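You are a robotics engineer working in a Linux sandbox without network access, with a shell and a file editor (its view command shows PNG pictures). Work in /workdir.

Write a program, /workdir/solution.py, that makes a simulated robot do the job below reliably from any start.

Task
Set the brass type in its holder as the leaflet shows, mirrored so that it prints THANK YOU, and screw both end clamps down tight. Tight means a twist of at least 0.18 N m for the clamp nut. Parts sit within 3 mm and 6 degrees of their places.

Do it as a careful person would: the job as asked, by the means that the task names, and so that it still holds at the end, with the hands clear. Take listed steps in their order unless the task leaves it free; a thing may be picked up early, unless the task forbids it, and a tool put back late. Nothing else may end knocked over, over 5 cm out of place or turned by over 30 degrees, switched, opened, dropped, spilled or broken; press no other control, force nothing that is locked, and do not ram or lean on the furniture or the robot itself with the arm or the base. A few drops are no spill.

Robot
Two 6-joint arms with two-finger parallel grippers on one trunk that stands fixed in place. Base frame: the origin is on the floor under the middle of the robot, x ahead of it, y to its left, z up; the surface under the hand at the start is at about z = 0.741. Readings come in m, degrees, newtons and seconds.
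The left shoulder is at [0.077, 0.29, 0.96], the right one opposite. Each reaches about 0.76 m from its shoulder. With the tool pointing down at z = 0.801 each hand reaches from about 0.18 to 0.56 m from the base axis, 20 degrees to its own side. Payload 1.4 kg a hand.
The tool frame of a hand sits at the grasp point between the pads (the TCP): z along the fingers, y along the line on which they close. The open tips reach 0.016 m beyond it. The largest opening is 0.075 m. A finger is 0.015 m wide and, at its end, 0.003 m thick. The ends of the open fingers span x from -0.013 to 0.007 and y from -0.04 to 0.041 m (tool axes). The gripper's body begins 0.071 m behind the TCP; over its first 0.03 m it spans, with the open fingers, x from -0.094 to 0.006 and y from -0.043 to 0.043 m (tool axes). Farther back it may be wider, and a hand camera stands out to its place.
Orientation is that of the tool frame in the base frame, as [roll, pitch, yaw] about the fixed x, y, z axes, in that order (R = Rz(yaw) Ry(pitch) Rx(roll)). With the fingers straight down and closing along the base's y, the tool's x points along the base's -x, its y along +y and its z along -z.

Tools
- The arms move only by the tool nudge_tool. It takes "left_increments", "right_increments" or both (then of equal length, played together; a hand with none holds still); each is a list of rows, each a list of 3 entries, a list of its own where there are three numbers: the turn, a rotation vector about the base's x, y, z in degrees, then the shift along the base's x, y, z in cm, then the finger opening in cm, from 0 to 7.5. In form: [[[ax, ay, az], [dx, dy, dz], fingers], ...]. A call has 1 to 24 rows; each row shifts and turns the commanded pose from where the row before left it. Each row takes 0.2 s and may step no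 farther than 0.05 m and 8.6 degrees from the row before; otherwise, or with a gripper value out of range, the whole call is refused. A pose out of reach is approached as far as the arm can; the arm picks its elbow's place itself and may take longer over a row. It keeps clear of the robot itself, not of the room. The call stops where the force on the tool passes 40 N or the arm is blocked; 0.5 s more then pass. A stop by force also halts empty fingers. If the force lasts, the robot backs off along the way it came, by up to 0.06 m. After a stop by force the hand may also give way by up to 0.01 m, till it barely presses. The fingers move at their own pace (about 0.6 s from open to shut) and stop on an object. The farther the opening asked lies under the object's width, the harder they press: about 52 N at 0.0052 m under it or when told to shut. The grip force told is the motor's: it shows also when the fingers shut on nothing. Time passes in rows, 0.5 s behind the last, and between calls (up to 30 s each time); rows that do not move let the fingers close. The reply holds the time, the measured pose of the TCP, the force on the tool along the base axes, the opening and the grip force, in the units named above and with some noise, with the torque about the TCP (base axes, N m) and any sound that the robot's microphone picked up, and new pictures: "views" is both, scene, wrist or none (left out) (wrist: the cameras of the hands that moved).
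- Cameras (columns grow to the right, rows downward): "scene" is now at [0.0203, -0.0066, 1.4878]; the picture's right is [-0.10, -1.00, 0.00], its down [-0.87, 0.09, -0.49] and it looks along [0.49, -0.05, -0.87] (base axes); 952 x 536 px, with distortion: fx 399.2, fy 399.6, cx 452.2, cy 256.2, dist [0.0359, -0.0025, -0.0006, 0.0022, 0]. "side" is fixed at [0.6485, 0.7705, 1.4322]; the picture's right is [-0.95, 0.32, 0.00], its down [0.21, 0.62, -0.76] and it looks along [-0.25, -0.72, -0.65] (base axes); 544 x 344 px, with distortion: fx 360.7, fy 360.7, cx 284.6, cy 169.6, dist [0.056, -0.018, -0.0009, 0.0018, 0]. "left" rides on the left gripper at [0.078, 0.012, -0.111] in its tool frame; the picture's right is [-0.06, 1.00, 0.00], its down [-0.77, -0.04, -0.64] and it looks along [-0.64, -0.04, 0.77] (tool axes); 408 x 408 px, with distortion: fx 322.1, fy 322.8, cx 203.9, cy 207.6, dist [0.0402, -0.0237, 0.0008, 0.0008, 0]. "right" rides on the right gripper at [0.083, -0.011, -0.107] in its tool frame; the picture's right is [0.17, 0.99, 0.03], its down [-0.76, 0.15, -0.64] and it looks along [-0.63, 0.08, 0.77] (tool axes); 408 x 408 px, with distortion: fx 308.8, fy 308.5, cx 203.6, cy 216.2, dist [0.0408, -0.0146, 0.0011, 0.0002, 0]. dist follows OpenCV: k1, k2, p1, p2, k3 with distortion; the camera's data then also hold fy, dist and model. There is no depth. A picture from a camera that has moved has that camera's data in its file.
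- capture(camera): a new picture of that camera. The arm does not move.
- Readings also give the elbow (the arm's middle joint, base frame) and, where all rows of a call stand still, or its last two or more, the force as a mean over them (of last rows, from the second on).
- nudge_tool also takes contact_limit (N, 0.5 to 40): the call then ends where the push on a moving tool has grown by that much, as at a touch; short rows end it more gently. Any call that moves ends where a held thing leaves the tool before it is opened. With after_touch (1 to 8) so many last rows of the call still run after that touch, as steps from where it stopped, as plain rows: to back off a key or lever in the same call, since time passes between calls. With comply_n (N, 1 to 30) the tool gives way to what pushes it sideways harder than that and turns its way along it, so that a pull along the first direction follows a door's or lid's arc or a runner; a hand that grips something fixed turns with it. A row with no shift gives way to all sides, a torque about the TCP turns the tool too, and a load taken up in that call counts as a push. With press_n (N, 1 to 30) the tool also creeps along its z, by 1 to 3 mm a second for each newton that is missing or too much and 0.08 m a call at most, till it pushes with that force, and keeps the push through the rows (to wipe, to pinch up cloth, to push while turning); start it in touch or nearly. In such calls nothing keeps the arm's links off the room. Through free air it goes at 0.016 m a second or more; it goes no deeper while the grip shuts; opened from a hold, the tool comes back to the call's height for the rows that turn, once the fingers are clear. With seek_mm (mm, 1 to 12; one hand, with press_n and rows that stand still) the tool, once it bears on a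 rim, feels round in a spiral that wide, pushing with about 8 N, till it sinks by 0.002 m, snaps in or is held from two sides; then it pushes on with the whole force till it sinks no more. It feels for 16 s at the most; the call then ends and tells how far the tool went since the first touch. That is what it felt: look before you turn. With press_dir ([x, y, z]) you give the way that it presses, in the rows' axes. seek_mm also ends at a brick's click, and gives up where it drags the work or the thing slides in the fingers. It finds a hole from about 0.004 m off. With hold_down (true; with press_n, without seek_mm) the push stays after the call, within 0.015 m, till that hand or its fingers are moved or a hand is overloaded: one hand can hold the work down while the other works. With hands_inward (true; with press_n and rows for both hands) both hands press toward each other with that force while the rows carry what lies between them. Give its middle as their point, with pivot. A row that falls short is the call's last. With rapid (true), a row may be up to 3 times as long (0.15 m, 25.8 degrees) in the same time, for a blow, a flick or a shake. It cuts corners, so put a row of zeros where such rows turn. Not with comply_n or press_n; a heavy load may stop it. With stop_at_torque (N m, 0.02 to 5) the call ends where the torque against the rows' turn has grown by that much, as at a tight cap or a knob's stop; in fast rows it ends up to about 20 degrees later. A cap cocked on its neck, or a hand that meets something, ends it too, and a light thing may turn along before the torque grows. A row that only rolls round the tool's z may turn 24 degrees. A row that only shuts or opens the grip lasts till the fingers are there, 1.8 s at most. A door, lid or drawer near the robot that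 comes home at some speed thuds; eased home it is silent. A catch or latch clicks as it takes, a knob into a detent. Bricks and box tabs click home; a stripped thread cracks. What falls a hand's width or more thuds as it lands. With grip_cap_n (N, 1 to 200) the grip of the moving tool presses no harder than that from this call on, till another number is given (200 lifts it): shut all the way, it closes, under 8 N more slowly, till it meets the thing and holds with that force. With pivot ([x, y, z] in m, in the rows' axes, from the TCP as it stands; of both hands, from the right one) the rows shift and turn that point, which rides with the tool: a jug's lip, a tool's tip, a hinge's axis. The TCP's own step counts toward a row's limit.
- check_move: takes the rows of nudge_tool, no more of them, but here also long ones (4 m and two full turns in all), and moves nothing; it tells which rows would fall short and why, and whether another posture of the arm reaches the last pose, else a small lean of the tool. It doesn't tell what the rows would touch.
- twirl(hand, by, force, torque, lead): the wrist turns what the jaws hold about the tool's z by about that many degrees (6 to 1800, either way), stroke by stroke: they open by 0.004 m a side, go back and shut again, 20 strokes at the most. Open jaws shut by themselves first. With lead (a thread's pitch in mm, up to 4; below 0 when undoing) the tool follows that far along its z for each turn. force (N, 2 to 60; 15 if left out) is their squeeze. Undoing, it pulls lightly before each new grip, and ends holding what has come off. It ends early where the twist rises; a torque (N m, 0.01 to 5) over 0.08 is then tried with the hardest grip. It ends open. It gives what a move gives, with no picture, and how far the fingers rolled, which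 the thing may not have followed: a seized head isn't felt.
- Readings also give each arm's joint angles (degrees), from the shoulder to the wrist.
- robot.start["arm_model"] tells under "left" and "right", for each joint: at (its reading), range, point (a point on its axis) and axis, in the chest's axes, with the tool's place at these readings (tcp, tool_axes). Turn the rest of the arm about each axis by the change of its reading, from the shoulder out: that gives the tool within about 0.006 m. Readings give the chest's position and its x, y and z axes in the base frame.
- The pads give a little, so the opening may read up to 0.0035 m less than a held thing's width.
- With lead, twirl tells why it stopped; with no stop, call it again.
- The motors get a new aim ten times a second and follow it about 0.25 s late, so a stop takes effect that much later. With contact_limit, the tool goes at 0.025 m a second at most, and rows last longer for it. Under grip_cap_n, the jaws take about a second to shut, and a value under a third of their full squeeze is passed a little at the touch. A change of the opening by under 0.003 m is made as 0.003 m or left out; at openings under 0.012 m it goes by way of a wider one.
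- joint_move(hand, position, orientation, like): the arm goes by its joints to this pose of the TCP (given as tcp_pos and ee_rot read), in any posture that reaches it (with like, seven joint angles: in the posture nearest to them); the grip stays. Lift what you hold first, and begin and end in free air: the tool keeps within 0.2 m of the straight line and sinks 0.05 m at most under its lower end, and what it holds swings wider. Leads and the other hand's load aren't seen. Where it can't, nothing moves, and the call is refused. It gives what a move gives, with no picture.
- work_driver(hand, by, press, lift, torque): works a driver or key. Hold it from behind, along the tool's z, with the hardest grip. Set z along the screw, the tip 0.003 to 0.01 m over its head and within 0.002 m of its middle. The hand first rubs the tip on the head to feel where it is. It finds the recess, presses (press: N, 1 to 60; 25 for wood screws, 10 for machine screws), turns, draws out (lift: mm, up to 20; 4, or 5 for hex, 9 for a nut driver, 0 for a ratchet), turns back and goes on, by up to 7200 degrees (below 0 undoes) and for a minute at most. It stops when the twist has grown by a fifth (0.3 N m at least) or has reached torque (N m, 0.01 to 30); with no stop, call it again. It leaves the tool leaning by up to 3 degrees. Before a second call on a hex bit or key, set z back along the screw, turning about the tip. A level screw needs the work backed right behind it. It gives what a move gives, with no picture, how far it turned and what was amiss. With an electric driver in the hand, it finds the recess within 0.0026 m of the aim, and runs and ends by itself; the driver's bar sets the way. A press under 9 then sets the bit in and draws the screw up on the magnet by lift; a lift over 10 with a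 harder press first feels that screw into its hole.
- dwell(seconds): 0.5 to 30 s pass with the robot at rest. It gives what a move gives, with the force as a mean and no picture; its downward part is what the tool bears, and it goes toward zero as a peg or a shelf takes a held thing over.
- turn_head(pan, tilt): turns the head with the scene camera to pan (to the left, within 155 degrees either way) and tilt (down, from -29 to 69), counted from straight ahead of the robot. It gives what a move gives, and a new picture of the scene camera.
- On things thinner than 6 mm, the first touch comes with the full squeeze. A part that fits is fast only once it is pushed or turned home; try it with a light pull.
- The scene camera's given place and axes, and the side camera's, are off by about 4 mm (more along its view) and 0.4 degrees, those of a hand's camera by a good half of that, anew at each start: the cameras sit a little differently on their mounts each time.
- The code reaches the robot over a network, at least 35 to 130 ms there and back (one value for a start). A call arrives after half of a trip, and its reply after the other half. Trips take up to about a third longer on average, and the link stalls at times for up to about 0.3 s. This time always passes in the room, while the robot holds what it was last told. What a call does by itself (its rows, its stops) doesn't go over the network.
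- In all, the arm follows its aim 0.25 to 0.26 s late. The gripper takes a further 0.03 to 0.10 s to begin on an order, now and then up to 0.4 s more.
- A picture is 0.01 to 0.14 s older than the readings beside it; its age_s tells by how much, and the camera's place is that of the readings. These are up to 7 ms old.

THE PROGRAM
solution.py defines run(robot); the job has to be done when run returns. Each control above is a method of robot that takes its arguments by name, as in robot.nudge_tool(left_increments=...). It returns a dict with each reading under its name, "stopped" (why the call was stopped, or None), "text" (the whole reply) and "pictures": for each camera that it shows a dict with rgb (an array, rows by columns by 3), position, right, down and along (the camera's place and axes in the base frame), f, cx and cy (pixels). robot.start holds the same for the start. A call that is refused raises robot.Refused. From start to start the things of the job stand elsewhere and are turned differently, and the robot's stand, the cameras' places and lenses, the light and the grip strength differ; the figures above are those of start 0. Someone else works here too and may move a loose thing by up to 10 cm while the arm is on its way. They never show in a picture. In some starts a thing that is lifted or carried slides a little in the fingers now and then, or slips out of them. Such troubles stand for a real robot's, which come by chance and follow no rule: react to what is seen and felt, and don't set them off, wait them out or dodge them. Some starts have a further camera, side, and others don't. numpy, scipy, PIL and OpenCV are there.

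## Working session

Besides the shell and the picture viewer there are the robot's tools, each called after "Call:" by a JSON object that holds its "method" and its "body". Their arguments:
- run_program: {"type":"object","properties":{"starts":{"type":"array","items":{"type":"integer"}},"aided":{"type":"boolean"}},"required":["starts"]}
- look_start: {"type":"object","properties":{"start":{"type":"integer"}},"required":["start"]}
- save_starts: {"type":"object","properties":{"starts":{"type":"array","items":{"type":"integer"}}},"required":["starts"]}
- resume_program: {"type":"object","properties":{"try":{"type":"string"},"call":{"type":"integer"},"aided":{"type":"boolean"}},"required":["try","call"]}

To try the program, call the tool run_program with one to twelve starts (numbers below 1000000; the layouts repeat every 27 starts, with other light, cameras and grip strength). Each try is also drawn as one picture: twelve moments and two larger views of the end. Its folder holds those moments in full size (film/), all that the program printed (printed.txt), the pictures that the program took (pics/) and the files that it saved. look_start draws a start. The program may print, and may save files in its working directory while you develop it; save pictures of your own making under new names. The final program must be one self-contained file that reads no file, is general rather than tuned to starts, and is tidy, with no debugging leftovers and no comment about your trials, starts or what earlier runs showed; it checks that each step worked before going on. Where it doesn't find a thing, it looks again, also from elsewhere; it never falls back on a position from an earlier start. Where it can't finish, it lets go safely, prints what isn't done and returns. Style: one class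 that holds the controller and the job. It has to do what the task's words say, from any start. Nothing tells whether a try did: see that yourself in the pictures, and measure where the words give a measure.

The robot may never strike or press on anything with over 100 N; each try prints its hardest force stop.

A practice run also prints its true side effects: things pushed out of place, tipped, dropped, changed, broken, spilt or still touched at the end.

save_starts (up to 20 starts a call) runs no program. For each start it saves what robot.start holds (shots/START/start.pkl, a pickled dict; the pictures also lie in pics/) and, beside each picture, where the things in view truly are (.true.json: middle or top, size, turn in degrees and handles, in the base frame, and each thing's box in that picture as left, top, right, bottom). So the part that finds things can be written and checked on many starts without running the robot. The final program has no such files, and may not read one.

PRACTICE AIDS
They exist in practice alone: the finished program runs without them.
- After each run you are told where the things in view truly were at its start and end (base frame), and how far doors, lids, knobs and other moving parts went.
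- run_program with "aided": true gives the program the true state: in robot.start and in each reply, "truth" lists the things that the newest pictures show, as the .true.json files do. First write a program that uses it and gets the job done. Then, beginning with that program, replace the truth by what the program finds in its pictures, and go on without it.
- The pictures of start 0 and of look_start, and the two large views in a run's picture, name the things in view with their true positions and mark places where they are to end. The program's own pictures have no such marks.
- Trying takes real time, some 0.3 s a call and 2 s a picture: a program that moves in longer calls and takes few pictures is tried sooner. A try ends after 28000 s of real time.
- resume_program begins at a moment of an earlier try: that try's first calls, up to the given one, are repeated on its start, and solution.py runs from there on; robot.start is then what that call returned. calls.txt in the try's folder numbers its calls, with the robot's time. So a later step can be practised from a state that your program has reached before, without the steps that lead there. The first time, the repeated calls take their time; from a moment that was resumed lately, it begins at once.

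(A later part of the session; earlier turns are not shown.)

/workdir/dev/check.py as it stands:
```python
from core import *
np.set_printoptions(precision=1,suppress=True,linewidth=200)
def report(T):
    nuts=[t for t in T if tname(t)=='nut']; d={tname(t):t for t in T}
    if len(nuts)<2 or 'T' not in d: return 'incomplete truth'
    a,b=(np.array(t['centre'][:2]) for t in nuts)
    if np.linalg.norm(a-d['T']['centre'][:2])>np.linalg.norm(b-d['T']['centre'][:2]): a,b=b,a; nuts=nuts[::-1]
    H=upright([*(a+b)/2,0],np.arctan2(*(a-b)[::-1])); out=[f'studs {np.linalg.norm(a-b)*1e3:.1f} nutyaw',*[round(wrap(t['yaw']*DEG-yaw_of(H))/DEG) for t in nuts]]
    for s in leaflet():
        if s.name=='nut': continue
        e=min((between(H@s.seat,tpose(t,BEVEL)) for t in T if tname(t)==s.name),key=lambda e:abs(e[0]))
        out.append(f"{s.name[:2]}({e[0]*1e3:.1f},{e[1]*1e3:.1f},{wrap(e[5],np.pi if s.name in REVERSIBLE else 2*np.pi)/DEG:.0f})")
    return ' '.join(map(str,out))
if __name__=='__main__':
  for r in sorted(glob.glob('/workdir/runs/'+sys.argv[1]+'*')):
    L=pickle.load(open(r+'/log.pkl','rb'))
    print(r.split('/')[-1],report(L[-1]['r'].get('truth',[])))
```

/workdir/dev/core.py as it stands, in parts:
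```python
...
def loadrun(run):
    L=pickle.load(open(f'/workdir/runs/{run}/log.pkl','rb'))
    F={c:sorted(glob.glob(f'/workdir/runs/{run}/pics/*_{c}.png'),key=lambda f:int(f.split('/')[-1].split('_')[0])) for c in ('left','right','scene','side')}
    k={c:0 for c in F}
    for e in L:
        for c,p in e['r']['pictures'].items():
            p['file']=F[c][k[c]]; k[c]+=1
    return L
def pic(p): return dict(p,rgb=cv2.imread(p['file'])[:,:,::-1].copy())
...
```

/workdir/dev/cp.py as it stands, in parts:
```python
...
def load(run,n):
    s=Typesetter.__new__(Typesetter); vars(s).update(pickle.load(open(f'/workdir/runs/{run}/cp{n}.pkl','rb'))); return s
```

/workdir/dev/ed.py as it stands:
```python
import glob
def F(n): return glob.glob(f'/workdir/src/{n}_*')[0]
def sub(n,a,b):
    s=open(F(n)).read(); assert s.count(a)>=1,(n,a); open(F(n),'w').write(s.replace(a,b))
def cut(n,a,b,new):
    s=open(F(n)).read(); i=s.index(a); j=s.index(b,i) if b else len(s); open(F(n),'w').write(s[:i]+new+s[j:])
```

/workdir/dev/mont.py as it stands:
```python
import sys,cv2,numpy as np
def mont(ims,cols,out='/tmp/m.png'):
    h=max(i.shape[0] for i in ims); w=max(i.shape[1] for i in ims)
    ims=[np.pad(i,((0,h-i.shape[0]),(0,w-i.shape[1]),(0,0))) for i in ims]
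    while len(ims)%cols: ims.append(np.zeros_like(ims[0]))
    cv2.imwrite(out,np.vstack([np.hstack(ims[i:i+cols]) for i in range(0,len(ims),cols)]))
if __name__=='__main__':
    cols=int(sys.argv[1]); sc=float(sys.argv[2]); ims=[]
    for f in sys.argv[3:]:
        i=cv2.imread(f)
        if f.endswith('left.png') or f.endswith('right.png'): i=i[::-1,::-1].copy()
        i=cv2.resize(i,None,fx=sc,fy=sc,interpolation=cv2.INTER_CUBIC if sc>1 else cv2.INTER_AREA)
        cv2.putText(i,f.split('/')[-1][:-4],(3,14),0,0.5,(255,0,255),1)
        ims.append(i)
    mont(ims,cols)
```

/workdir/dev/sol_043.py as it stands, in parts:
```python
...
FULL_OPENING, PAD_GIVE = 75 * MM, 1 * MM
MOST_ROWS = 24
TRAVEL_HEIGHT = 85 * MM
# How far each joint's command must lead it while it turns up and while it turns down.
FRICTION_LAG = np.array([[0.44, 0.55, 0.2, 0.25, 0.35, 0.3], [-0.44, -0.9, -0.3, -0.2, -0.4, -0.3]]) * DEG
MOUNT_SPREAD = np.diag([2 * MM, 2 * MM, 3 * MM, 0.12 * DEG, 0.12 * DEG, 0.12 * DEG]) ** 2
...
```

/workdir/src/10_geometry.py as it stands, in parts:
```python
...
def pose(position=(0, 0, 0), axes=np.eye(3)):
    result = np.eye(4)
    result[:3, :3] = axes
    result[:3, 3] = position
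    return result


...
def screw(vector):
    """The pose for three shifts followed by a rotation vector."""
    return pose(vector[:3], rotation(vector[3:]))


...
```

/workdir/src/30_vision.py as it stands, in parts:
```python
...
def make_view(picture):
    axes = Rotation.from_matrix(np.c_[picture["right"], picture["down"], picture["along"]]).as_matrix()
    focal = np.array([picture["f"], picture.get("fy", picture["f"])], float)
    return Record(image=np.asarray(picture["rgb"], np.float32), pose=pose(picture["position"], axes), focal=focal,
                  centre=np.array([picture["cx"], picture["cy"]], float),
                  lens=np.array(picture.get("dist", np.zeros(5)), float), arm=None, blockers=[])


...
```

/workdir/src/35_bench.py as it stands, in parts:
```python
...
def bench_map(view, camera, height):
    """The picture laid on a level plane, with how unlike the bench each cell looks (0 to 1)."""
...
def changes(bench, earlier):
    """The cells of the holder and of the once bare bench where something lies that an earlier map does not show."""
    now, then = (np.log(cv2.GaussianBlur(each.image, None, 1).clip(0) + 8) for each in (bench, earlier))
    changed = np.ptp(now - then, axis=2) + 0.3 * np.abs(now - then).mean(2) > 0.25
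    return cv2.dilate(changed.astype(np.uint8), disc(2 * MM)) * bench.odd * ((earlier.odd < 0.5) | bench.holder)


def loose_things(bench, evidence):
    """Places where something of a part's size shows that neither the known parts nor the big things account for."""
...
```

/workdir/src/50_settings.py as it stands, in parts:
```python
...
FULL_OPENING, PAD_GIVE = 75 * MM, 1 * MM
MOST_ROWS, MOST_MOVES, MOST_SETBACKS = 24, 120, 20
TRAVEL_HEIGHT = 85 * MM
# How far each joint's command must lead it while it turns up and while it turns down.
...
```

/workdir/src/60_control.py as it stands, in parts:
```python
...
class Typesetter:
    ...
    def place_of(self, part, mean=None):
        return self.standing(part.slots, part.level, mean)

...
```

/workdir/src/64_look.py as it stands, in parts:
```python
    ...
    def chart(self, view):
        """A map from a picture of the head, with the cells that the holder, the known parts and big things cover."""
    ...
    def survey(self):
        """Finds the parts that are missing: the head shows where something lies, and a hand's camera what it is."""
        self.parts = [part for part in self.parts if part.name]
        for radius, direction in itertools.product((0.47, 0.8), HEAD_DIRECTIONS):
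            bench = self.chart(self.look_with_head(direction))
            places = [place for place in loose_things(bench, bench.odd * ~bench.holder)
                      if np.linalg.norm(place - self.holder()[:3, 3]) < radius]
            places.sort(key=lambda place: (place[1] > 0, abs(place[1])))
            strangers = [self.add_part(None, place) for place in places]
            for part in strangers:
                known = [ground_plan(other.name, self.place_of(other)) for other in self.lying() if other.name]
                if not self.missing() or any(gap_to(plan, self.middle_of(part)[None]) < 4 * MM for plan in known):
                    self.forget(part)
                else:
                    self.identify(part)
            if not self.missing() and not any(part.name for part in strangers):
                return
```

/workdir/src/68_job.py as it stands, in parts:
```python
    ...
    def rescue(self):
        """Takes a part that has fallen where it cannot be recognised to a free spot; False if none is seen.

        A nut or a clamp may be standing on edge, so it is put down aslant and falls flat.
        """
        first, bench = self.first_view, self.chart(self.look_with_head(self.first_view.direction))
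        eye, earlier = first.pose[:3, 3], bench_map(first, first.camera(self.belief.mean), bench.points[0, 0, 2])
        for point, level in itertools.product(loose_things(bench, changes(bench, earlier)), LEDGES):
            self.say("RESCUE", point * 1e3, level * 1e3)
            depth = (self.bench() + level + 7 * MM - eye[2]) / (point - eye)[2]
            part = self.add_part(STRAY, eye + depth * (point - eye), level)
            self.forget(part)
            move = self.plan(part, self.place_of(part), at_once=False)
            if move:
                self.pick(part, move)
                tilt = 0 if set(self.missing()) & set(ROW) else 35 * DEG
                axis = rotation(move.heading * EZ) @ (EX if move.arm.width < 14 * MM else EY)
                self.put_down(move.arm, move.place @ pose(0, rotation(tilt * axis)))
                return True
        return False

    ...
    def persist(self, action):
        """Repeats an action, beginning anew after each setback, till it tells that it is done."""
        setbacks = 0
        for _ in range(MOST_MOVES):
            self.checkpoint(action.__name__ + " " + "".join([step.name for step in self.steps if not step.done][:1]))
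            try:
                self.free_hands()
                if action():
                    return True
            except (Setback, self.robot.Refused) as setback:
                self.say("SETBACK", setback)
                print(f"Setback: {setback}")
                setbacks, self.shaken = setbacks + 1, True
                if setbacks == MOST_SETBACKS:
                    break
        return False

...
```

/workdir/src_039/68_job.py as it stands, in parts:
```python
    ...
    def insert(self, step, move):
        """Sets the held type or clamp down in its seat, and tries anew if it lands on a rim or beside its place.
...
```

```bash
cd /workdir; grep -v "lower\|mount\|fit holder\|twist\|stroke\|regrip" runs/047_start1013/notes.txt | cut -c1-200 | awk '/CHECKPOINT advance nut/{f=1} f' | grep -v "fit track\|moved by\|fit recog" | head -90; grep -h "UNDONE" -B3 -A1 runs/047_start101[24]/notes.txt | cut -c1-150
```

```text
[102] CHECKPOINT advance nut
[102] MOVE nut right 105.0 15.0 0.0 True 1.17
[116]   grasp error [-0.4 -0.5 -0.5  0.   0.3 -0.1]
[117]   width 24.2 25.4
[118]     fit grip 1.00 34 [ 0.1 -0.5 -0.1  0.7  0.8 -0. ]
[120] STOPPED stopped in row 5 (right hand): the held thing left the tool; the commanded pose is now the measured one
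[120] SETBACK stopped in row 5 (right hand): the held thing left the tool; the commanded pose is now the measured one
[120] CHECKPOINT advance nut
[129]    recognise [ 450. -276.] []
[131]    recognise [ 450. -276.] []
[133]    recognise [ 450. -276.] []
[141]    recognise [ 698. -550.] []
[143]    recognise [ 698. -550.] []
[145]    recognise [ 698. -550.] []
[147]    recognise [ 734. -580.] []
[153] CHECKPOINT advance nut
[156]    recognise [ 450. -276.] []
[158]    recognise [ 450. -276.] []
[160]    recognise [ 450. -276.] []
[168]    recognise [ 698. -550.] []
[170]    recognise [ 698. -550.] []
[172]    recognise [ 698. -550.] []
[174]    recognise [ 734. -580.] []
[180] MOVE nut right 90.0 15.0 0.0 True 1.17
[193]   grasp error [ 0.1 -0.4  2.8 -0.2 -0.2  0.3]
[194]   width 24.2 25.4
[195]     fit grip 1.00 35 [ 0.1  0.5  0.3 -0.1  0.4  0. ]
[197] STOPPED stopped in row 10 (right hand): the held thing left the tool; the commanded pose is now the measured one
[197] SETBACK stopped in row 10 (right hand): the held thing left the tool; the commanded pose is now the measured one
[197] CHECKPOINT advance nut
[199] TEXT heard: thud, thud
[206]    recognise [ 448. -274.] []
[208]    recognise [ 448. -274.] []
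[210]    recognise [ 448. -274.] []
[218]    recognise [ 698. -550.] []
[220]    recognise [ 698. -550.] []
[222]    recognise [ 698. -550.] []
[224]    recognise [ 734. -580.] []
[230] CHECKPOINT advance nut
[233]    recognise [ 450. -276.] []
[235]    recognise [ 450. -276.] []
[237]    recognise [ 450. -276.] []
[245]    recognise [ 698. -552.] []
[247]    recognise [ 698. -552.] []
[249]    recognise [ 698. -552.] []
[251]    recognise [ 734. -580.] []
[257] SETBACK the nut was not found
[257] CHECKPOINT advance nut
[260]    recognise [ 448. -274.] []
[262]    recognise [ 448. -274.] []
[264]    recognise [ 448. -274.] []
[272]    recognise [ 698. -552.] []
[274]    recognise [ 698. -552.] []
[276]    recognise [ 698. -552.] []
[278]    recognise [ 734. -580.] []
[284] CHECKPOINT advance nut
[287]    recognise [ 450. -276.] []
[289]    recognise [ 450. -276.] []
[291]    recognise [ 450. -276.] []
[299]    recognise [ 698. -552.] []
[301]    recognise [ 698. -552.] []
[303]    recognise [ 698. -552.] []
[305]    recognise [ 734. -580.] []
[311] SETBACK the nut was not found
[311] CHECKPOINT advance nut
[314]    recognise [ 450. -276.] []
[316]    recognise [ 450. -276.] []
[318]    recognise [ 450. -276.] []
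[326]    recognise [ 698. -552.] []
[328]    recognise [ 698. -552.] []
[330]    recognise [ 698. -552.] []
[332]    recognise [ 736. -582.] []
[338] CHECKPOINT advance nut
[341]    recognise [ 450. -274.] []
[343]    recognise [ 450. -274.] []
[345]    recognise [ 450. -274.] []
[353]    recognise [ 698. -552.] []
[355]    recognise [ 698. -552.] []
[357]    recognise [ 698. -552.] []
[359]    recognise [ 734. -580.] []
[365] SETBACK the nut was not found
[365] CHECKPOINT advance nut
[368]    recognise [ 450. -274.] []
[370]    recognise [ 450. -274.] []
[372]    recognise [ 450. -274.] []
[380]    recognise [ 698. -552.] []
[382]    recognise [ 698. -552.] []
[384]    recognise [ 698. -552.] []
[386]    recognise [ 734. -580.] []
[392] CHECKPOINT advance nut
[438]     fit track A 0.43 66 [-4.1  2.1  3.2 -0.1 -0.4 -0.2]
[440]     fit holder 0.99 218 [-0.3 -1.6  0.2 -0.2  0.1 -0. ]
[440]     fit track A 0.34 69 [-4.9 -2.7 -1.3  0.2 -0.5 -0.2]
[440] UNDONE A
[442]     fit holder 0.97 213 [-1.   0.6  1.   0.2  0.2  0.1]
--
[415]     fit track A 0.49 61 [-0.3 -0.8  2.5  0.5 -0.3  0.3]
[418]     fit holder 0.99 229 [-1.4 -1.4  0.6 -0.3  0.1  0.1]
[418]     fit track A 0.39 57 [-2.2  0.3 -1.1 -0.6 -0.1 -0.2]
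[418] UNDONE A
[420]     fit holder 0.98 228 [-0.7  0.4  0.5  0.3  0.2  0.2]
```

View /workdir/runs/047_start1013/film.png

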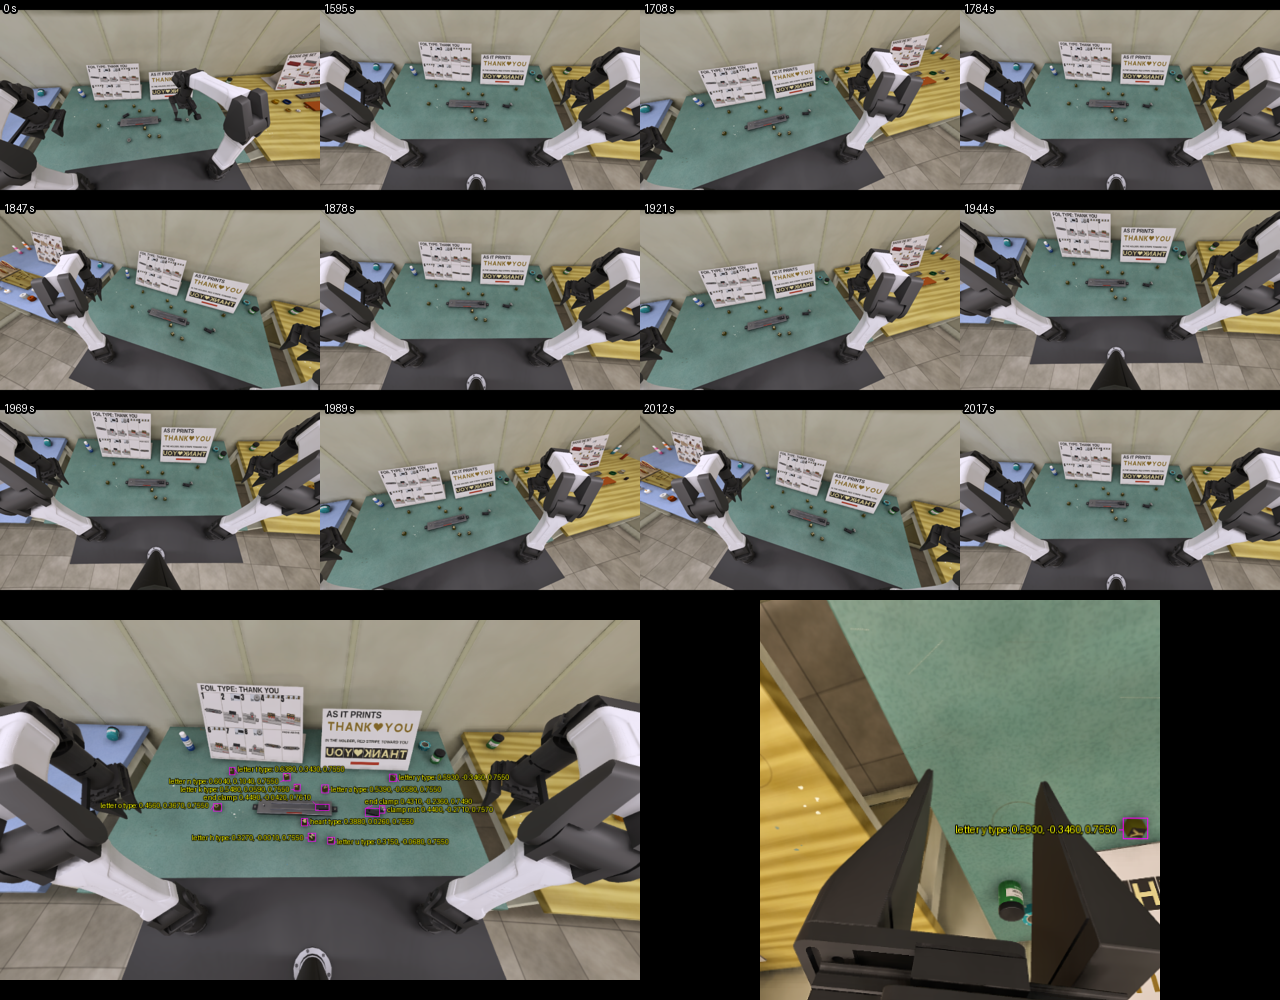

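```bash
cd /workdir/dev; python3 show.py 047_start1013 3 1.0 129 131 133 plain; cat ../src/35_bench.py
```

```text
# ---------------------------------------------------------------- the bench as the head camera sees it

SLACK = np.diag(np.repeat([1.5 * MM, 0.5 * DEG], 3) ** 2)
MAP_STEP, MAP_HALF, MAP_MIDDLE = 2 * MM, (0.36, 0.66), 0.54 * EX


def bench_map(view, camera, height):
    """The picture laid on a level plane, with how unlike the bench each cell looks (0 to 1)."""
    plane = pose(MAP_MIDDLE + height * EZ)
    image, valid, grid = flatten(view, inverse(camera) @ plane, MAP_HALF, MAP_STEP)
    tint = greenness(image)
    usual = np.median(tint[valid & (tint > 0.5 * np.percentile(tint[valid], 85))])
    return Record(image=image, points=apply(plane, grid), odd=np.where(valid, np.clip(1.7 - 2 * tint / usual, 0, 1), 1))


def map_cells(points):
    """The rows and columns of a bench map under the points."""
    cells = np.round((points[..., :2] - MAP_MIDDLE[:2] + MAP_HALF) / MAP_STEP).astype(int)
    cells = np.clip(cells, 0, np.round(2 * np.array(MAP_HALF) / MAP_STEP).astype(int))
    return cells[..., 1], cells[..., 0]


def disc(radius):
    size = 2 * round(radius / MAP_STEP) + 1
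    return cv2.getStructuringElement(cv2.MORPH_ELLIPSE, (size, size))


def silhouette(bench, eye, points):
    """The cells of the map that the convex hull of the points covers, seen from the eye."""
    level = bench.points[0, 0, 2]
    rows, columns = map_cells(eye + (points - eye) * (eye[2] - level) / (eye[2] - points[:, 2:]))
    cover = np.zeros(bench.odd.shape, np.uint8)
    cv2.fillConvexPoly(cover, cv2.convexHull(np.c_[columns, rows].astype(np.int32)), 1)
    return cover


def guess_holder(bench):
    """The pose of a plate that lies on the bench behind a red stripe, or None."""
    red = (greenness(bench.image) < -0.5) & (bench.image[..., 0] > 1.6 * bench.image[..., 2])
    count, labels = cv2.connectedComponents(red.astype(np.uint8))
    inside = corners(np.linspace(-1, 1, 24) * (PLATE_END - 6 * MM), np.array([-1, 0, 1]) * (PLATE_SIDE - 7 * MM), (0,))
    outside = corners(np.linspace(-1, 1, 24) * PLATE_END, np.array([-1, 1]) * (PLATE_SIDE + 16 * MM), (0,))
    best, found = 0.55, None
    for stripe in (bench.points[labels == label] for label in range(1, count)):
        if not 30 < len(stripe) < 250:
            continue
        along = np.linalg.eigh(np.cov(stripe[:, :2].T))[1][:, 1]
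        for yaw in np.arctan2(along[1], along[0]) + np.r_[-3:4, 177:184] * DEG:
            guess = upright(stripe.mean(0), yaw) @ pose((PLATE_SIDE + STRIPE_INSIDE) / 2 * EY)
            score = np.subtract(*(bench.odd[map_cells(apply(guess, part))].mean() for part in (inside, outside)))
            if score > best:
                best, found = score, guess
    return found


def fit_holder(view, guess, spread, blockers):
    """Fits the holder's edges; from a rough guess, first its plate alone."""
    if np.trace(spread[:3, :3]) > (4 * MM) ** 2:
        for _ in range(2):
            rough = fit_shape(view, PLATE, guess, spread + SLACK, blockers)
            guess = rough.pose
        spread = np.linalg.inv(np.linalg.inv(spread + SLACK) + blunted(rough, 1.5 * MM, 1.5 * DEG))
    return fit_shape(view, HOLDER, guess, 2 * spread + SLACK, blockers)


def tall_things(bench, covered):
    """The cells that big things cover, such as the leaflet and the proof card, beyond the bench's near side."""
    clear = cv2.morphologyEx((bench.odd < 0.5).astype(np.uint8) | covered, cv2.MORPH_OPEN, disc(4 * MM))
    _, labels, sizes, _ = cv2.connectedComponentsWithStats(clear)
    other = (labels != 1 + sizes[1:, cv2.CC_STAT_AREA].argmax()).astype(np.uint8)
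    big = cv2.dilate(cv2.morphologyEx(other, cv2.MORPH_OPEN, disc(26 * MM)), disc(12 * MM)) & other
    smooth = cv2.morphologyEx(big, cv2.MORPH_OPEN, np.ones_like(disc(16 * MM)))
    return big, smooth & (np.cumsum(1 - other, axis=1) > 20)


def changes(bench, earlier):
    """The cells of the holder and of the once bare bench where something lies that an earlier map does not show."""
    now, then = (np.log(cv2.GaussianBlur(each.image, None, 1).clip(0) + 8) for each in (bench, earlier))
    changed = np.ptp(now - then, axis=2) + 0.3 * np.abs(now - then).mean(2) > 0.25
    return cv2.dilate(changed.astype(np.uint8), disc(2 * MM)) * bench.odd * ((earlier.odd < 0.5) | bench.holder)


def loose_things(bench, evidence):
    """Places where something of a part's size shows that neither the known parts nor the big things account for."""
    evidence = np.where(cv2.dilate(bench.parts | bench.big, disc(3 * MM)), 0, evidence).astype(np.float32)
    evidence = cv2.morphologyEx(evidence, cv2.MORPH_OPEN, disc(4 * MM))
    density = cv2.GaussianBlur(evidence, None, 6 * MM / MAP_STEP)
    crowding, places = cv2.GaussianBlur(bench.big.astype(np.float32), None, 14 * MM / MAP_STEP), []
    while density.max() > 0.35:
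        cell = np.unravel_index(density.argmax(), density.shape)
        x, y, _ = bench.points[cell]
        if crowding[cell] < 0.2 and x > 0.2 and abs(y) < 0.6 and np.hypot(x - 0.06, abs(y) - 0.3) < 0.75:
            places.append(bench.points[cell])
        density[np.linalg.norm(bench.points - bench.points[cell], axis=2) < 27 * MM] = 0
    return places
```

View /tmp/m.png

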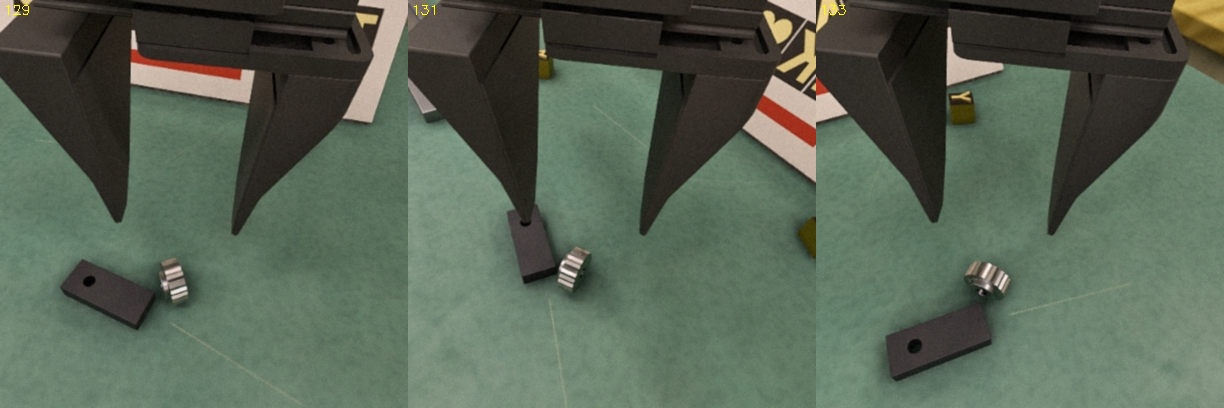

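```bash
cd /workdir/dev; cat cp.py; sed -n 1,200p core.py | head -50; sed -n 119,155p ../runs/047_start1013/calls.txt | cut -c1-100
```

```text
import glob,re,sys,time,pickle
src=''.join(open(f).read() for f in sorted(glob.glob('/workdir/src/*.py')))
exec(''.join(l for l in src.splitlines(True) if not re.match(r'\s*self\.(note\w*|say|checkpoint)\(',l)))
np.set_printoptions(precision=3,suppress=True,linewidth=200)
def load(run,n):
    s=Typesetter.__new__(Typesetter); vars(s).update(pickle.load(open(f'/workdir/runs/{run}/cp{n}.pkl','rb'))); return s
import glob as _g
for _f in sorted(_g.glob('/workdir/src/[1-5]*.py')): exec(compile(open(_f).read().replace('share=float(np.average(found, weights=edges[:, 7])))','share=float(np.average(found, weights=edges[:, 7])), debug=(edges, pixels, normals, offsets, weights))'),_f,'exec'))
import pickle,json,glob,time,sys
from mont import mont
np.set_printoptions(precision=4,suppress=True,linewidth=170)
def loadrun(run):
    L=pickle.load(open(f'/workdir/runs/{run}/log.pkl','rb'))
    F={c:sorted(glob.glob(f'/workdir/runs/{run}/pics/*_{c}.png'),key=lambda f:int(f.split('/')[-1].split('_')[0])) for c in ('left','right','scene','side')}
    k={c:0 for c in F}
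    for e in L:
        for c,p in e['r']['pictures'].items():
            p['file']=F[c][k[c]]; k[c]+=1
    return L
def pic(p): return dict(p,rgb=cv2.imread(p['file'])[:,:,::-1].copy())
def read_pose(r,h): return pose(r[h+'_tcp_pos'],Rotation.from_euler('xyz',r[h+'_ee_rot'],degrees=True).as_matrix())
def tname(t):
    n=t['name']; return 'nut' if 'nut' in n else 'clamp' if 'clamp' in n else 'heart' if 'heart' in n else n.split()[1].upper() if 'letter' in n else None
def tpose(t,z):
    P=upright([*t['centre'][:2],z],t['yaw']*DEG)
    return P@pose((CLAMP_NOSE-CLAMP_TAIL)/2*EX) if tname(t)=='clamp' else P
def draw(view,fits,sc=2,crop=None,size=None):
    i=cv2.resize(view.image[:,:,::-1].clip(0,255).astype(np.uint8),None,fx=sc,fy=sc,interpolation=cv2.INTER_CUBIC)
    for f in fits:
        if not f.count: continue
        e=f.debug[0]; px=project(view,apply(f.pose,e[:,:3])); w=f.debug[4]
        for u,k in zip(px,w): cv2.circle(i,tuple(np.round(((u+.5)*sc-.5)*16).astype(int)),14,(255,0,255) if k>.2 else (255,255,0),-1,cv2.LINE_AA,4)
    if crop is not None:
        u=((crop[:2]+.5)*sc).astype(int); r=int(crop[2]*sc); i=np.pad(i,((400,400),(400,400),(0,0)))[u[1]+400-r:u[1]+400+r,u[0]+400-r:u[0]+400+r]
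    if size: i=cv2.resize(i,(size,size),interpolation=cv2.INTER_AREA)
    return i[::-1,::-1].copy()
def jac(ch,q):
    T=forward(ch,q); return np.transpose([mismatch(T,forward(ch,q+1e-6*u))/1e-6 for u in np.eye(6)])
def chains(L): return {h:make_chain(L[0]['r']['arm_model'][h],pose(L[0]['r']['chest position'])) for h in ('left','right')}
119 184.9 s nudge_tool
120 186.9 s nudge_tool
121 187.7 s nudge_tool
122 188.8 s nudge_tool
123 189.6 s joint_move
124 195.0 s nudge_tool
125 195.8 s nudge_tool
126 196.6 s joint_move
127 197.9 s turn_head
128 201.3 s nudge_tool
129 201.4 s capture
130 204.2 s nudge_tool
131 204.3 s capture
132 208.3 s nudge_tool
133 208.4 s capture
134 211.8 s nudge_tool
135 212.6 s joint_move
136 213.9 s turn_head
137 215.6 s turn_head
138 217.1 s turn_head
139 218.6 s turn_head
140 223.1 s nudge_tool
141 223.2 s capture
142 226.0 s nudge_tool
143 226.1 s capture
144 230.1 s nudge_tool
145 230.2 s capture
146 233.1 s nudge_tool
147 233.1 s capture
148 237.0 s nudge_tool
149 237.8 s joint_move
150 239.1 s turn_head
151 240.8 s turn_head
152 242.3 s turn_head
153 243.8 s turn_head
154 244.9 s turn_head
155 248.4 s nudge_tool
```

```bash
cd /workdir; cat src/20_shapes.py
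```

```text
# ---------------------------------------------------------------- the parts, the holder and the hand

ROW = ("T", "H", "A", "N", "K", "heart", "Y", "O", "U")
TYPE_WIDTH = {name: width * MM for name, width in zip(ROW, (15.5, 17.0, 18.2, 17.6, 16.5, 21.0, 17.6, 18.9, 17.1))}
TYPE_DEPTH, TYPE_BODY, TYPE_HEIGHT = 21.0 * MM, 21.1 * MM, 22.6 * MM
REVERSIBLE = ("H", "N", "O")
# A type that has toppled is a plain block, which is narrow along its axis 0, 1 or 2.
TOPPLED = {f"{name} (toppled, {axis})": Record(rolled=f"{name} (toppled, {(axis - 1) % 3})",
                                               size=np.roll([TYPE_WIDTH[name], TYPE_DEPTH, TYPE_DEPTH], axis))
           for name in ROW for axis in range(3)}
UPTURNED, STRAY = "nut (upturned)", "fallen part"
ROUND = ("nut", UPTURNED, STRAY)
# Outlines of the mirrored faces in mm, with the raised metal to the left of the line.
GLYPHS = {
    "T": [[(6.6, 8.2), (-6.6, 8.2), (-6.6, 4.4), (-1.9, 4.4), (-1.9, -8.2), (1.9, -8.2), (1.9, 4.4), (6.6, 4.4)]],
    "H": [[(-7.2, -8.2), (-3.4, -8.2), (-3.4, -1.9), (3.4, -1.9), (3.4, -8.2), (7.2, -8.2), (7.2, 8.2),
           (3.4, 8.2), (3.4, 1.9), (-3.4, 1.9), (-3.4, 8.2), (-7.2, 8.2)]],
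    "A": [[(1.9, 8.2), (-1.9, 8.2), (-7.8, -8.2), (-3.9, -8.2), (-2.6, -4.4), (2.6, -4.4), (3.9, -8.2), (7.8, -8.2)],
          [(0, 2.9), (1.5, -1.3), (-1.5, -1.3)]],
    "N": [[(-7.3, -8.2), (-3.5, -8.2), (3.5, 2.2), (3.5, -8.2), (7.3, -8.2), (7.3, 8.2), (3.5, 8.2),
           (-3.5, -2.2), (-3.5, 8.2), (-7.3, 8.2)]],
    "K": [[(2.8, 8.2), (2.8, 1.8), (-2.4, 8.2), (-7, 8.2), (-1.3, 1.2), (-7, -8.2), (-2.7, -8.2), (1.6, -0.9),
           (2.8, -2.2), (2.8, -8.2), (6.6, -8.2), (6.6, 8.2)]],
    "heart": [[(0, -8.2)] + arc(4.5, 3.1, 4.7, -42, 163, 9) + arc(-4.5, 3.1, 4.7, 17, 222, 9)[1:]],
    "Y": [[(-1.9, -1.5), (-1.9, -8.2), (1.9, -8.2), (1.9, -1.5), (7.7, 8.2), (3.4, 8.2), (0, 2.2), (-3.4, 8.2),
           (-7.7, 8.2)]],
    "O": [arc(0, 0, 8.2), arc(0, 0, 4.3)[::-1]],
    "U": [[(-3.5, 8.2), (-7.3, 8.2)] + arc(0, -0.9, 7.3, 180, 360, 10) + [(7.3, 8.2), (3.5, 8.2)]
          + arc(0, -0.9, 3.5, 360, 180, 7)],
}
CLAMP_NOSE, CLAMP_TAIL, CLAMP_WIDTH, CLAMP_HEIGHT, CLAMP_HOLE = 37.7 * MM, 12.9 * MM, 20.7 * MM, 10.8 * MM, 3.6 * MM
CLAMP_MIDDLE = (CLAMP_TAIL - CLAMP_NOSE) / 2
NUT_RADIUS, NUT_HEIGHT, NUT_HOLE, NUT_RIM, NUT_COLLAR = 12.7 * MM, 12 * MM, 3.0 * MM, 9 * MM, 7.8 * MM
NUT_BOX = corners((-NUT_RADIUS, NUT_RADIUS), (-NUT_RADIUS, NUT_RADIUS), (0, NUT_HEIGHT))
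PLATE_END, PLATE_SIDE, PLATE_THICKNESS = 144.2 * MM, 31.35 * MM, 10.8 * MM
RAIL_END, RAIL_INSIDE, RAIL_OUTSIDE, RAIL_HEIGHT = 93.2 * MM, 11.7 * MM, 15.9 * MM, 8.8 * MM
RAIL_MIDDLE = (RAIL_INSIDE + RAIL_OUTSIDE) / 2
STRIPE_END, STRIPE_INSIDE, STRIPE_HEIGHT = 29.9 * MM, 23.9 * MM, 1.2 * MM
TAB_END, TAB_SIDE, TAB_HEIGHT = 166.8 * MM, 12.0 * MM, 3.6 * MM
# The plate's rim is bevelled, so the parts stand this far above the edges that show.
BEVEL = 1.2 * MM
STUD_PLACE, STUD_RADIUS, STUD_HEIGHT = 119.65 * MM, 3 * MM, 18.2 * MM

# One finger in the tool's frame, y counted from its gripping face: the outline that the hand camera sees.
FINGER_OUTLINE = MM * np.array([[-43.8, 1.4, -28.8], [-6.9, -0.1, 14.4], [5.7, 0.3, 15.8], [5.8, 2.9, 14.0],
                                [5.9, 7.4, -12.2], [6.05, 26.25, -57.6]])
FINGER_PIECES = [MM * np.vstack(rings) for rings in (
    (corners((-7, 6), (0, 3), (16,)), corners((-30, 6), (0, 7.6), (-12,))),
    (corners((-30, 6), (0, 7.6), (-12,)), corners((-70, 6), (0, 27), (-58, -90))))]
PALM = MM * corners((-90, 7), (-80, 80), (-120, -62))
FINGER_SOLIDS = [[solid(piece * [1, side, 1]) for piece in FINGER_PIECES] for side in (-1, 1)]
PALM_SOLID = solid(PALM)
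TIP = 16 * MM

# On leaving a face across its edge, the colour changes in any way, turns greener, darkens or brightens.
PLAIN, TINT, PALE, DARK = range(4)
EDGE_COLOUR = np.array([[0, 0, 0], [0, 0, 0], [-0.65, -0.62, -0.44], [0.58, 0.58, 0.58]])


def line_samples(start, end, spacing, look=PLAIN, weight=1.0, skip=0.5 * MM):
    """Rows of point, direction, look and weight along an edge."""
    start, end = np.asarray(start, float), np.asarray(end, float)
    length = np.linalg.norm(end - start)
    count = max(1, round((length - 2 * skip) / spacing))
    along = skip + (np.arange(count)[:, None] + 0.5) / count * (length - 2 * skip)
    direction = (end - start) / length
    return np.c_[start + along * direction, np.tile(np.r_[direction, look, weight], (count, 1))]


def ring_samples(outline, height, spacing, look=PLAIN, weight=1.0):
    ring = np.c_[outline, np.full(len(outline), height)]
    return np.vstack([line_samples(a, b, spacing, look, weight) for a, b in zip(ring, np.roll(ring, -1, 0))])


def block(outline, low, high, spacing, top=(PLAIN, 1.0), sides=1.0, foot=1.0):
    """The edges and the solid of an upright prism."""
    edges = [ring_samples(outline, high, spacing, *top), ring_samples(outline, low, spacing, PLAIN, foot)]
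    edges += [line_samples((*c, low), (*c, high), spacing, PLAIN, sides) for c in outline]
    edges = np.vstack(edges)
    return edges[edges[:, 7] > 0], solid([(*c, z) for c in outline for z in (low, high)])


def shape(blocks, extra, box):
    return Record(edges=np.vstack([edges for edges, _ in blocks] + extra), solids=[s for _, s in blocks], box=box)


def type_shape(name):
    half, deep = TYPE_WIDTH[name] / 2, TYPE_DEPTH / 2
    body = block(rectangle(-half, half, -deep, deep), 0, TYPE_BODY, 2.5 * MM, top=(PLAIN, 0.5), foot=0.7)
    face = [ring_samples(MM * np.array(ring), TYPE_HEIGHT, 2 * MM, PALE) for ring in GLYPHS[name]]
    return shape([body], face, corners((-half, half), (-deep, deep), (0, TYPE_HEIGHT)))


def toppled_shape(size):
    x, y, z = size / [2, 2, 1]
    return shape([block(rectangle(-x, x, -y, y), 0, z, 2.5 * MM, foot=0.7)], [], corners((-x, x), (-y, y), (0, z)))


def clamp_shape():
    """The clamp's frame stands under its hole; its nose points along -x."""
    outline = rectangle(-CLAMP_NOSE, CLAMP_TAIL, -CLAMP_WIDTH / 2, CLAMP_WIDTH / 2)
    hole = ring_samples(arc(0, 0, CLAMP_HOLE, 0, 330, 12), CLAMP_HEIGHT, 3 * MM, DARK)
    return shape([block(outline, 0, CLAMP_HEIGHT, 2.5 * MM)], [hole],
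                 corners((-CLAMP_NOSE, CLAMP_TAIL), (-CLAMP_WIDTH / 2, CLAMP_WIDTH / 2), (0, CLAMP_HEIGHT)))


def nut_shape(*tiers):
    """A nut from the radius, the lower and the upper level of each of its discs that show."""
    hole = ring_samples(arc(0, 0, NUT_HOLE, 0, 330, 12), NUT_HEIGHT, 3 * MM, DARK)
    return shape([block(arc(0, 0, radius, 0, 350, 36), low, high, 3 * MM, sides=0, foot=0)
                  for radius, low, high in tiers], [hole], NUT_BOX)


def holder_shape():
    """The plate's sides mirror the green bench, so its top stands out by its tint all round."""
    spacing, floor = 4 * MM, -PLATE_THICKNESS
    plate = rectangle(-PLATE_END, PLATE_END, -PLATE_SIDE, PLATE_SIDE)
    blocks = [block(plate, floor, 0, spacing, top=(TINT, 1.0), sides=0, foot=0)]
    for side in (-1, 1):
        rail = rectangle(-RAIL_END, RAIL_END, *sorted((side * RAIL_INSIDE, side * RAIL_OUTSIDE)))
        tab = rectangle(*sorted((side * (PLATE_END - 5 * MM), side * TAB_END)), -TAB_SIDE, TAB_SIDE)
        blocks += [block(rail, 0, RAIL_HEIGHT, 9 * MM, top=(PLAIN, 0.4), sides=0, foot=0),
                   block(tab, floor, floor + TAB_HEIGHT, spacing, top=(PLAIN, 0.6), sides=0, foot=0)]
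    stripe = ring_samples(rectangle(-STRIPE_END, STRIPE_END, -PLATE_SIDE, -STRIPE_INSIDE), STRIPE_HEIGHT, 2 * MM, TINT)
    return shape(blocks, [stripe[stripe[:, 1] > MM - PLATE_SIDE]], None)


def finger_shape(opening):
    edges = []
    for side in (-1, 1):
        chain = (FINGER_OUTLINE + opening / 2 * EY) * [1, side, 1]
        chain[0] += 0.25 * (chain[1] - chain[0])
        chain[-1] += 0.2 * (chain[-2] - chain[-1])
        edges += [line_samples(a, b, 3 * MM) for a, b in zip(chain, chain[1:])]
    return Record(edges=np.vstack(edges), solids=[])


def hand_solids(tool, opening):
    """The fingers and the palm as pairs of pose and solid."""
    return [(tool, PALM_SOLID)] + [(tool @ pose(side * opening / 2 * EY), piece)
                                   for side, pieces in zip((-1, 1), FINGER_SOLIDS) for piece in pieces]


def kind_of(name):
    """What a part is, however it lies."""
    return name.split(" (")[0]


SHAPES = {**{name: type_shape(name) for name in ROW},
          **{name: toppled_shape(lie.size) for name, lie in TOPPLED.items()},
          "clamp": clamp_shape(),
          "nut": nut_shape((NUT_RADIUS, 0, NUT_HEIGHT)),
          UPTURNED: nut_shape((NUT_RADIUS, 0, NUT_RIM), (NUT_COLLAR, NUT_RIM, NUT_HEIGHT)),
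          STRAY: Record(edges=np.zeros((0, 8)), solids=[solid(NUT_BOX)], box=NUT_BOX)}
HOLDER = holder_shape()
PLATE = Record(edges=HOLDER.edges[HOLDER.edges[:, 6] == TINT], solids=HOLDER.solids)
```

```bash
cd /workdir/dev; cat > /tmp/t1.py <<'E'
import sys; sys.path.insert(0,'/workdir/dev')
import core
from cp import *
L=core.loadrun('047_start1013'); s=load('047_start1013',153)
v=s.first_view; v.image=cv2.imdecode(v.image,1).astype(np.float32); v.camera=lambda mean: v.pose@screw(mean[s.head_slots])
e=[e for e in L if e['n']==153][0]
w=make_view(core.pic(e['r']['pictures']['scene'])); w.camera=lambda mean: w.pose@screw(mean[s.head_slots])
print([(p.name,s.place_of(p)[:2,3]) for p in s.parts if not p.name])
b=s.chart(w); ea=bench_map(v,v.camera(s.belief.mean),b.points[0,0,2]); c=changes(b,ea)
print(loose_things(b,c))
s.parts=[p for p in s.parts if p.name]
b=s.chart(w); c=changes(b,ea); print(loose_things(b,c))
E
python3 /tmp/t1.py
```

```text
[(None, array([ 0.45 , -0.276])), (None, array([ 0.698, -0.55 ])), (None, array([ 0.734, -0.58 ]))]
[]
[array([ 0.45 , -0.274,  0.754])]
```

```bash
cd /workdir/dev; cat slips.py; grep -c "left the tool" ../runs/0*/printed.txt | grep -v ":0" | wc -l; ls -d ../runs/0*/ | wc -l; for f in ../runs/0*/notes.txt; do awk -v f=$f '/MOVE/{m=$0} /STOPPED.*left the tool/{if (m ~ /nut/) print f, m, $1,$5}' $f; done
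```

```text
from core import *
import re
np.set_printoptions(precision=3)
for r in sorted(sum((glob.glob(f'/workdir/runs/{a}*') for a in sys.argv[1:]),[])):
    L={e['n']:e for e in pickle.load(open(r+'/log.pkl','rb'))}; name=None; moves=0
    for l in open(r+'/notes.txt'):
        m=re.match(r'\[(\d+)\] MOVE (\w+) (\w+)',l)
        if m: name,h=m[2],m[3]; moves+=1
        m=re.match(r'\[(\d+)\] STOPPED.*left the tool',l)
        if m:
            n=int(m[1]); print(r.split('/')[-1],n,name,'move',moves,l[13:35])
            for k in (n-1,n,n+1): print('    ',L[k]['tool'][h][:3,3],L[k]['r'].get(h+'_width'),[(t['centre'],t['yaw'],t['tilt']) for t in L[k]['r'].get('truth',[]) if tname(t)==name])
    print(r.split('/')[-1],'moves',moves,'slid',[re.sub(r'\s+',' ',l.split('SLID')[1]) for l in open(r+'/notes.txt') if 'SLID' in l])
26
155
../runs/034_start40/notes.txt [178] MOVE nut right 150.0 15.0 0.0 True 1.17 [195] row
../runs/038_start33/notes.txt [53] MOVE nut right 15.0 47.0 0.0 False 8.0 [69] row
../runs/039_start68/notes.txt [102] MOVE nut right 105.0 15.0 0.0 True 1.17 [119] row
../runs/040_start47/notes.txt [326] MOVE nut right 225.0 47.0 0.2 True 3.4 [341] row
../runs/040_start58/notes.txt [332] MOVE nut right 315.0 47.0 0.2 True 3.75 [345] row
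../runs/040_start58/notes.txt [615] MOVE nut (upturned) right 315.0 47.0 0.2 True 3.62 [628] row
../runs/042_start39/notes.txt [1126] MOVE nut left 315.0 22.0 0.0 True 2.1 [1140] row
../runs/047_start1013/notes.txt [102] MOVE nut right 105.0 15.0 0.0 True 1.17 [120] row
../runs/047_start1013/notes.txt [180] MOVE nut right 90.0 15.0 0.0 True 1.17 [197] row
../runs/047_start1021/notes.txt [955] MOVE nut left 0.0 15.0 0.0 True 1.17 [1051] row
```

```bash
cd /workdir; awk -F'[][]' '$2>=1035 && $2<=1085' runs/047_start1021/notes.txt | grep -v "mount\|fit holder" | cut -c1-150; cd dev; python3 check.py 047 | cut -c1-250 | grep -v 1013; python3 - <<'E'
from ed import *
sub(68,'''        first, bench = self.first_view, self.chart(''','''        self.parts = [part for part in self.parts if part.name]
        first, bench = self.first_view, self.chart(''')
sub(68,"        setbacks = 0\n","        setbacks = Counter()\n")
sub(68,'''                setbacks, self.shaken = setbacks + 1, True
                if setbacks == MOST_SETBACKS:
''','''                self.shaken = True
                setbacks[str(setback)] += 1
                if setbacks[str(setback)] == MOST_REPEATS:
''')
sub(50,"MOST_ROWS, MOST_MOVES, MOST_SETBACKS = 24, 120, 20\n","MOST_ROWS = 24\n# A step is given up after so many moves, or once the same setback has come so many times.\nMOST_MOVES, MOST_REPEATS = 120, 8\n")
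E
```

```text
[1035]   regrip [ 1.3 -5.6  3.1 -0.6 -0.3 -0.3]
[1038]   stroke 1362.08 [ 1.8  3.6  3.4  0.8 -0.5  0.5] 0.1 24.1
[1042]   regrip [-1.  -4.4  4.1 -0.3 -0.2 -0.2]
[1045]   stroke 1556.52 [ 1.7  2.9  4.2  0.9 -0.4  0.6] 0.09 23.8
[1049]   regrip [-1.1 -4.6  4.4 -0.3 -0.1 -0.4]
[1051] STOPPED stopped in row 20 (left hand): the held thing left the tool; the commanded pose is now the measured one
[1051] SETBACK stopped in row 20 (left hand): the held thing left the tool; the commanded pose is now the measured one
[1051] CHECKPOINT advance nut
[1053] CHECKPOINT advance nut
[1053] STROKES left 0.0 15.0 195.0
[1059]   regrip [-1.   1.1 -1.5  0.   0.2  0.1]
[1062]    twist 1568.79 1.29 10.0
[1063]    twist 1571.79 1.28 10.0
[1065]    twist 1584.49 1.28 8.0
[1066]    twist 1587.49 1.03 9.0
[1068]   stroke 1750.98 [-0.2 -2.5 -2.  -0.4  0.2  0.5] 0.08 24.5
[1072]   regrip [-0.1 -3.5 -0.8 -0.5 -0.2 -0.1]
[1076]    twist 1931.02 2.25 17.0
[1077]    twist 1934.02 2.62 34.0
[1078]    twist 1937.02 3.11 38.0
[1078] TIGHT 1933.91 [17. 34. 38.]
[1080] CHECKPOINT proofread 
047_start1012 studs 239.7 nutyaw -70 -171 cl(0.5,-0.1,-1) T(-0.1,0.5,-1) H(0.6,0.3,-1) A(0.6,-0.0,0) N(0.9,0.6,0) K(1.3,0.3,-1) he(1.5,-0.1,-1) Y(2.2,0.5,-1) O(-0.2,0.9,0) U(0.2,0.5,-1) cl(0.6,-0.8,0)
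047_start1014 studs 239.5 nutyaw -179 86 cl(0.5,-0.2,0) T(-0.1,0.1,-1) H(0.6,0.2,0) A(-0.5,-0.6,0) N(-0.1,-0.4,-1) K(0.3,-0.2,-1) he(0.5,0.0,-1) Y(0.2,0.4,-1) O(0.9,-0.4,-1) U(0.3,-0.1,-1) cl(-0.5,0.9,0)
047_start1015 studs 239.1 nutyaw -15 37 cl(1.3,-1.4,-0) T(0.8,-0.3,-0) H(1.5,-0.8,-0) A(1.5,-0.3,-0) N(1.9,0.2,-0) K(2.4,-0.3,1) he(1.5,0.1,-0) Y(1.3,-0.5,1) O(1.0,-0.1,1) U(-0.6,-0.7,-0) cl(0.3,0.6,-0)
047_start1016 studs 240.0 nutyaw -105 11 cl(-0.3,1.0,0) T(-0.8,1.0,0) H(-0.1,0.0,0) A(-0.0,0.0,0) N(-0.7,0.0,0) K(-0.1,0.0,0) he(-1.0,0.0,0) Y(-0.2,0.0,-1) O(-0.5,0.0,-1) U(-0.0,0.0,0) cl(0.8,0.0,0)
047_start1018 studs 239.1 nutyaw -63 -109 cl(0.3,-0.8,-1) T(0.8,-0.5,0) H(0.5,0.1,0) A(0.5,-0.3,0) N(-0.2,-0.7,0) K(0.3,-0.1,0) he(0.6,0.5,0) Y(0.3,0.2,0) O(1.0,-0.2,0) U(0.4,0.4,0) cl(-0.7,-0.3,1)
047_start1019 studs 239.1 nutyaw 89 150 cl(0.2,-0.9,-1) T(0.5,-0.6,-1) H(0.2,-0.0,-1) A(1.2,-0.4,-1) N(1.5,0.4,0) K(-0.1,0.2,-2) he(-1.0,0.1,-1) Y(-0.4,-0.0,-1) O(-0.8,-0.2,-1) U(-0.3,0.6,0) cl(0.3,0.3,0)
047_start1020 studs 239.0 nutyaw 105 -134 cl(-0.8,0.0,0) T(-0.3,0.0,0) H(-0.5,0.0,0) A(-0.5,0.0,0) N(-0.1,0.0,-1) K(-0.7,0.0,-1) he(-0.4,0.0,-1) Y(-0.7,0.0,0) O(0.0,0.0,0) U(0.4,1.0,0) cl(-0.8,-1.0,0)
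047_start1021 studs 239.7 nutyaw -71 132 cl(0.5,0.2,0) T(-0.1,0.5,0) H(0.6,0.3,0) A(0.6,-0.0,0) N(0.9,-0.4,-1) K(0.3,0.3,-1) he(0.5,-0.2,0) Y(0.3,-0.7,0) O(-0.1,-0.1,0) U(0.3,-0.5,-1) cl(-0.5,0.1,0)
047_start1022 studs 239.3 nutyaw -114 147 cl(-0.7,-0.3,0) T(-0.2,0.1,0) H(-0.5,-0.1,0) A(0.5,-0.3,0) N(0.9,-0.5,0) K(1.4,0.3,0) he(1.5,0.2,0) Y(1.3,0.1,0) O(-0.1,0.0,0) U(0.4,-0.2,-1) cl(0.4,0.4,-1)
047_start1043 studs 240.0 nutyaw -115 6 cl(-0.3,1.2,1) T(0.2,0.0,0) H(-0.1,0.0,-1) A(-0.0,0.0,0) N(-0.7,0.0,0) K(-1.1,0.0,-1) he(-1.0,0.0,-1) Y(-0.2,0.0,-1) O(-0.5,0.0,-1) U(-0.0,0.0,-1) cl(-0.3,-0.2,-1)
047_start1070 studs 240.0 nutyaw -103 4 cl(0.7,0.0,0) T(1.2,1.0,0) H(0.9,0.0,0) A(1.0,0.0,0) N(0.3,0.0,0) K(-0.1,0.0,0) he(-1.0,0.0,0) Y(-1.2,0.0,0) O(-1.5,0.0,0) U(-1.0,0.0,0) cl(0.8,0.0,0)
```

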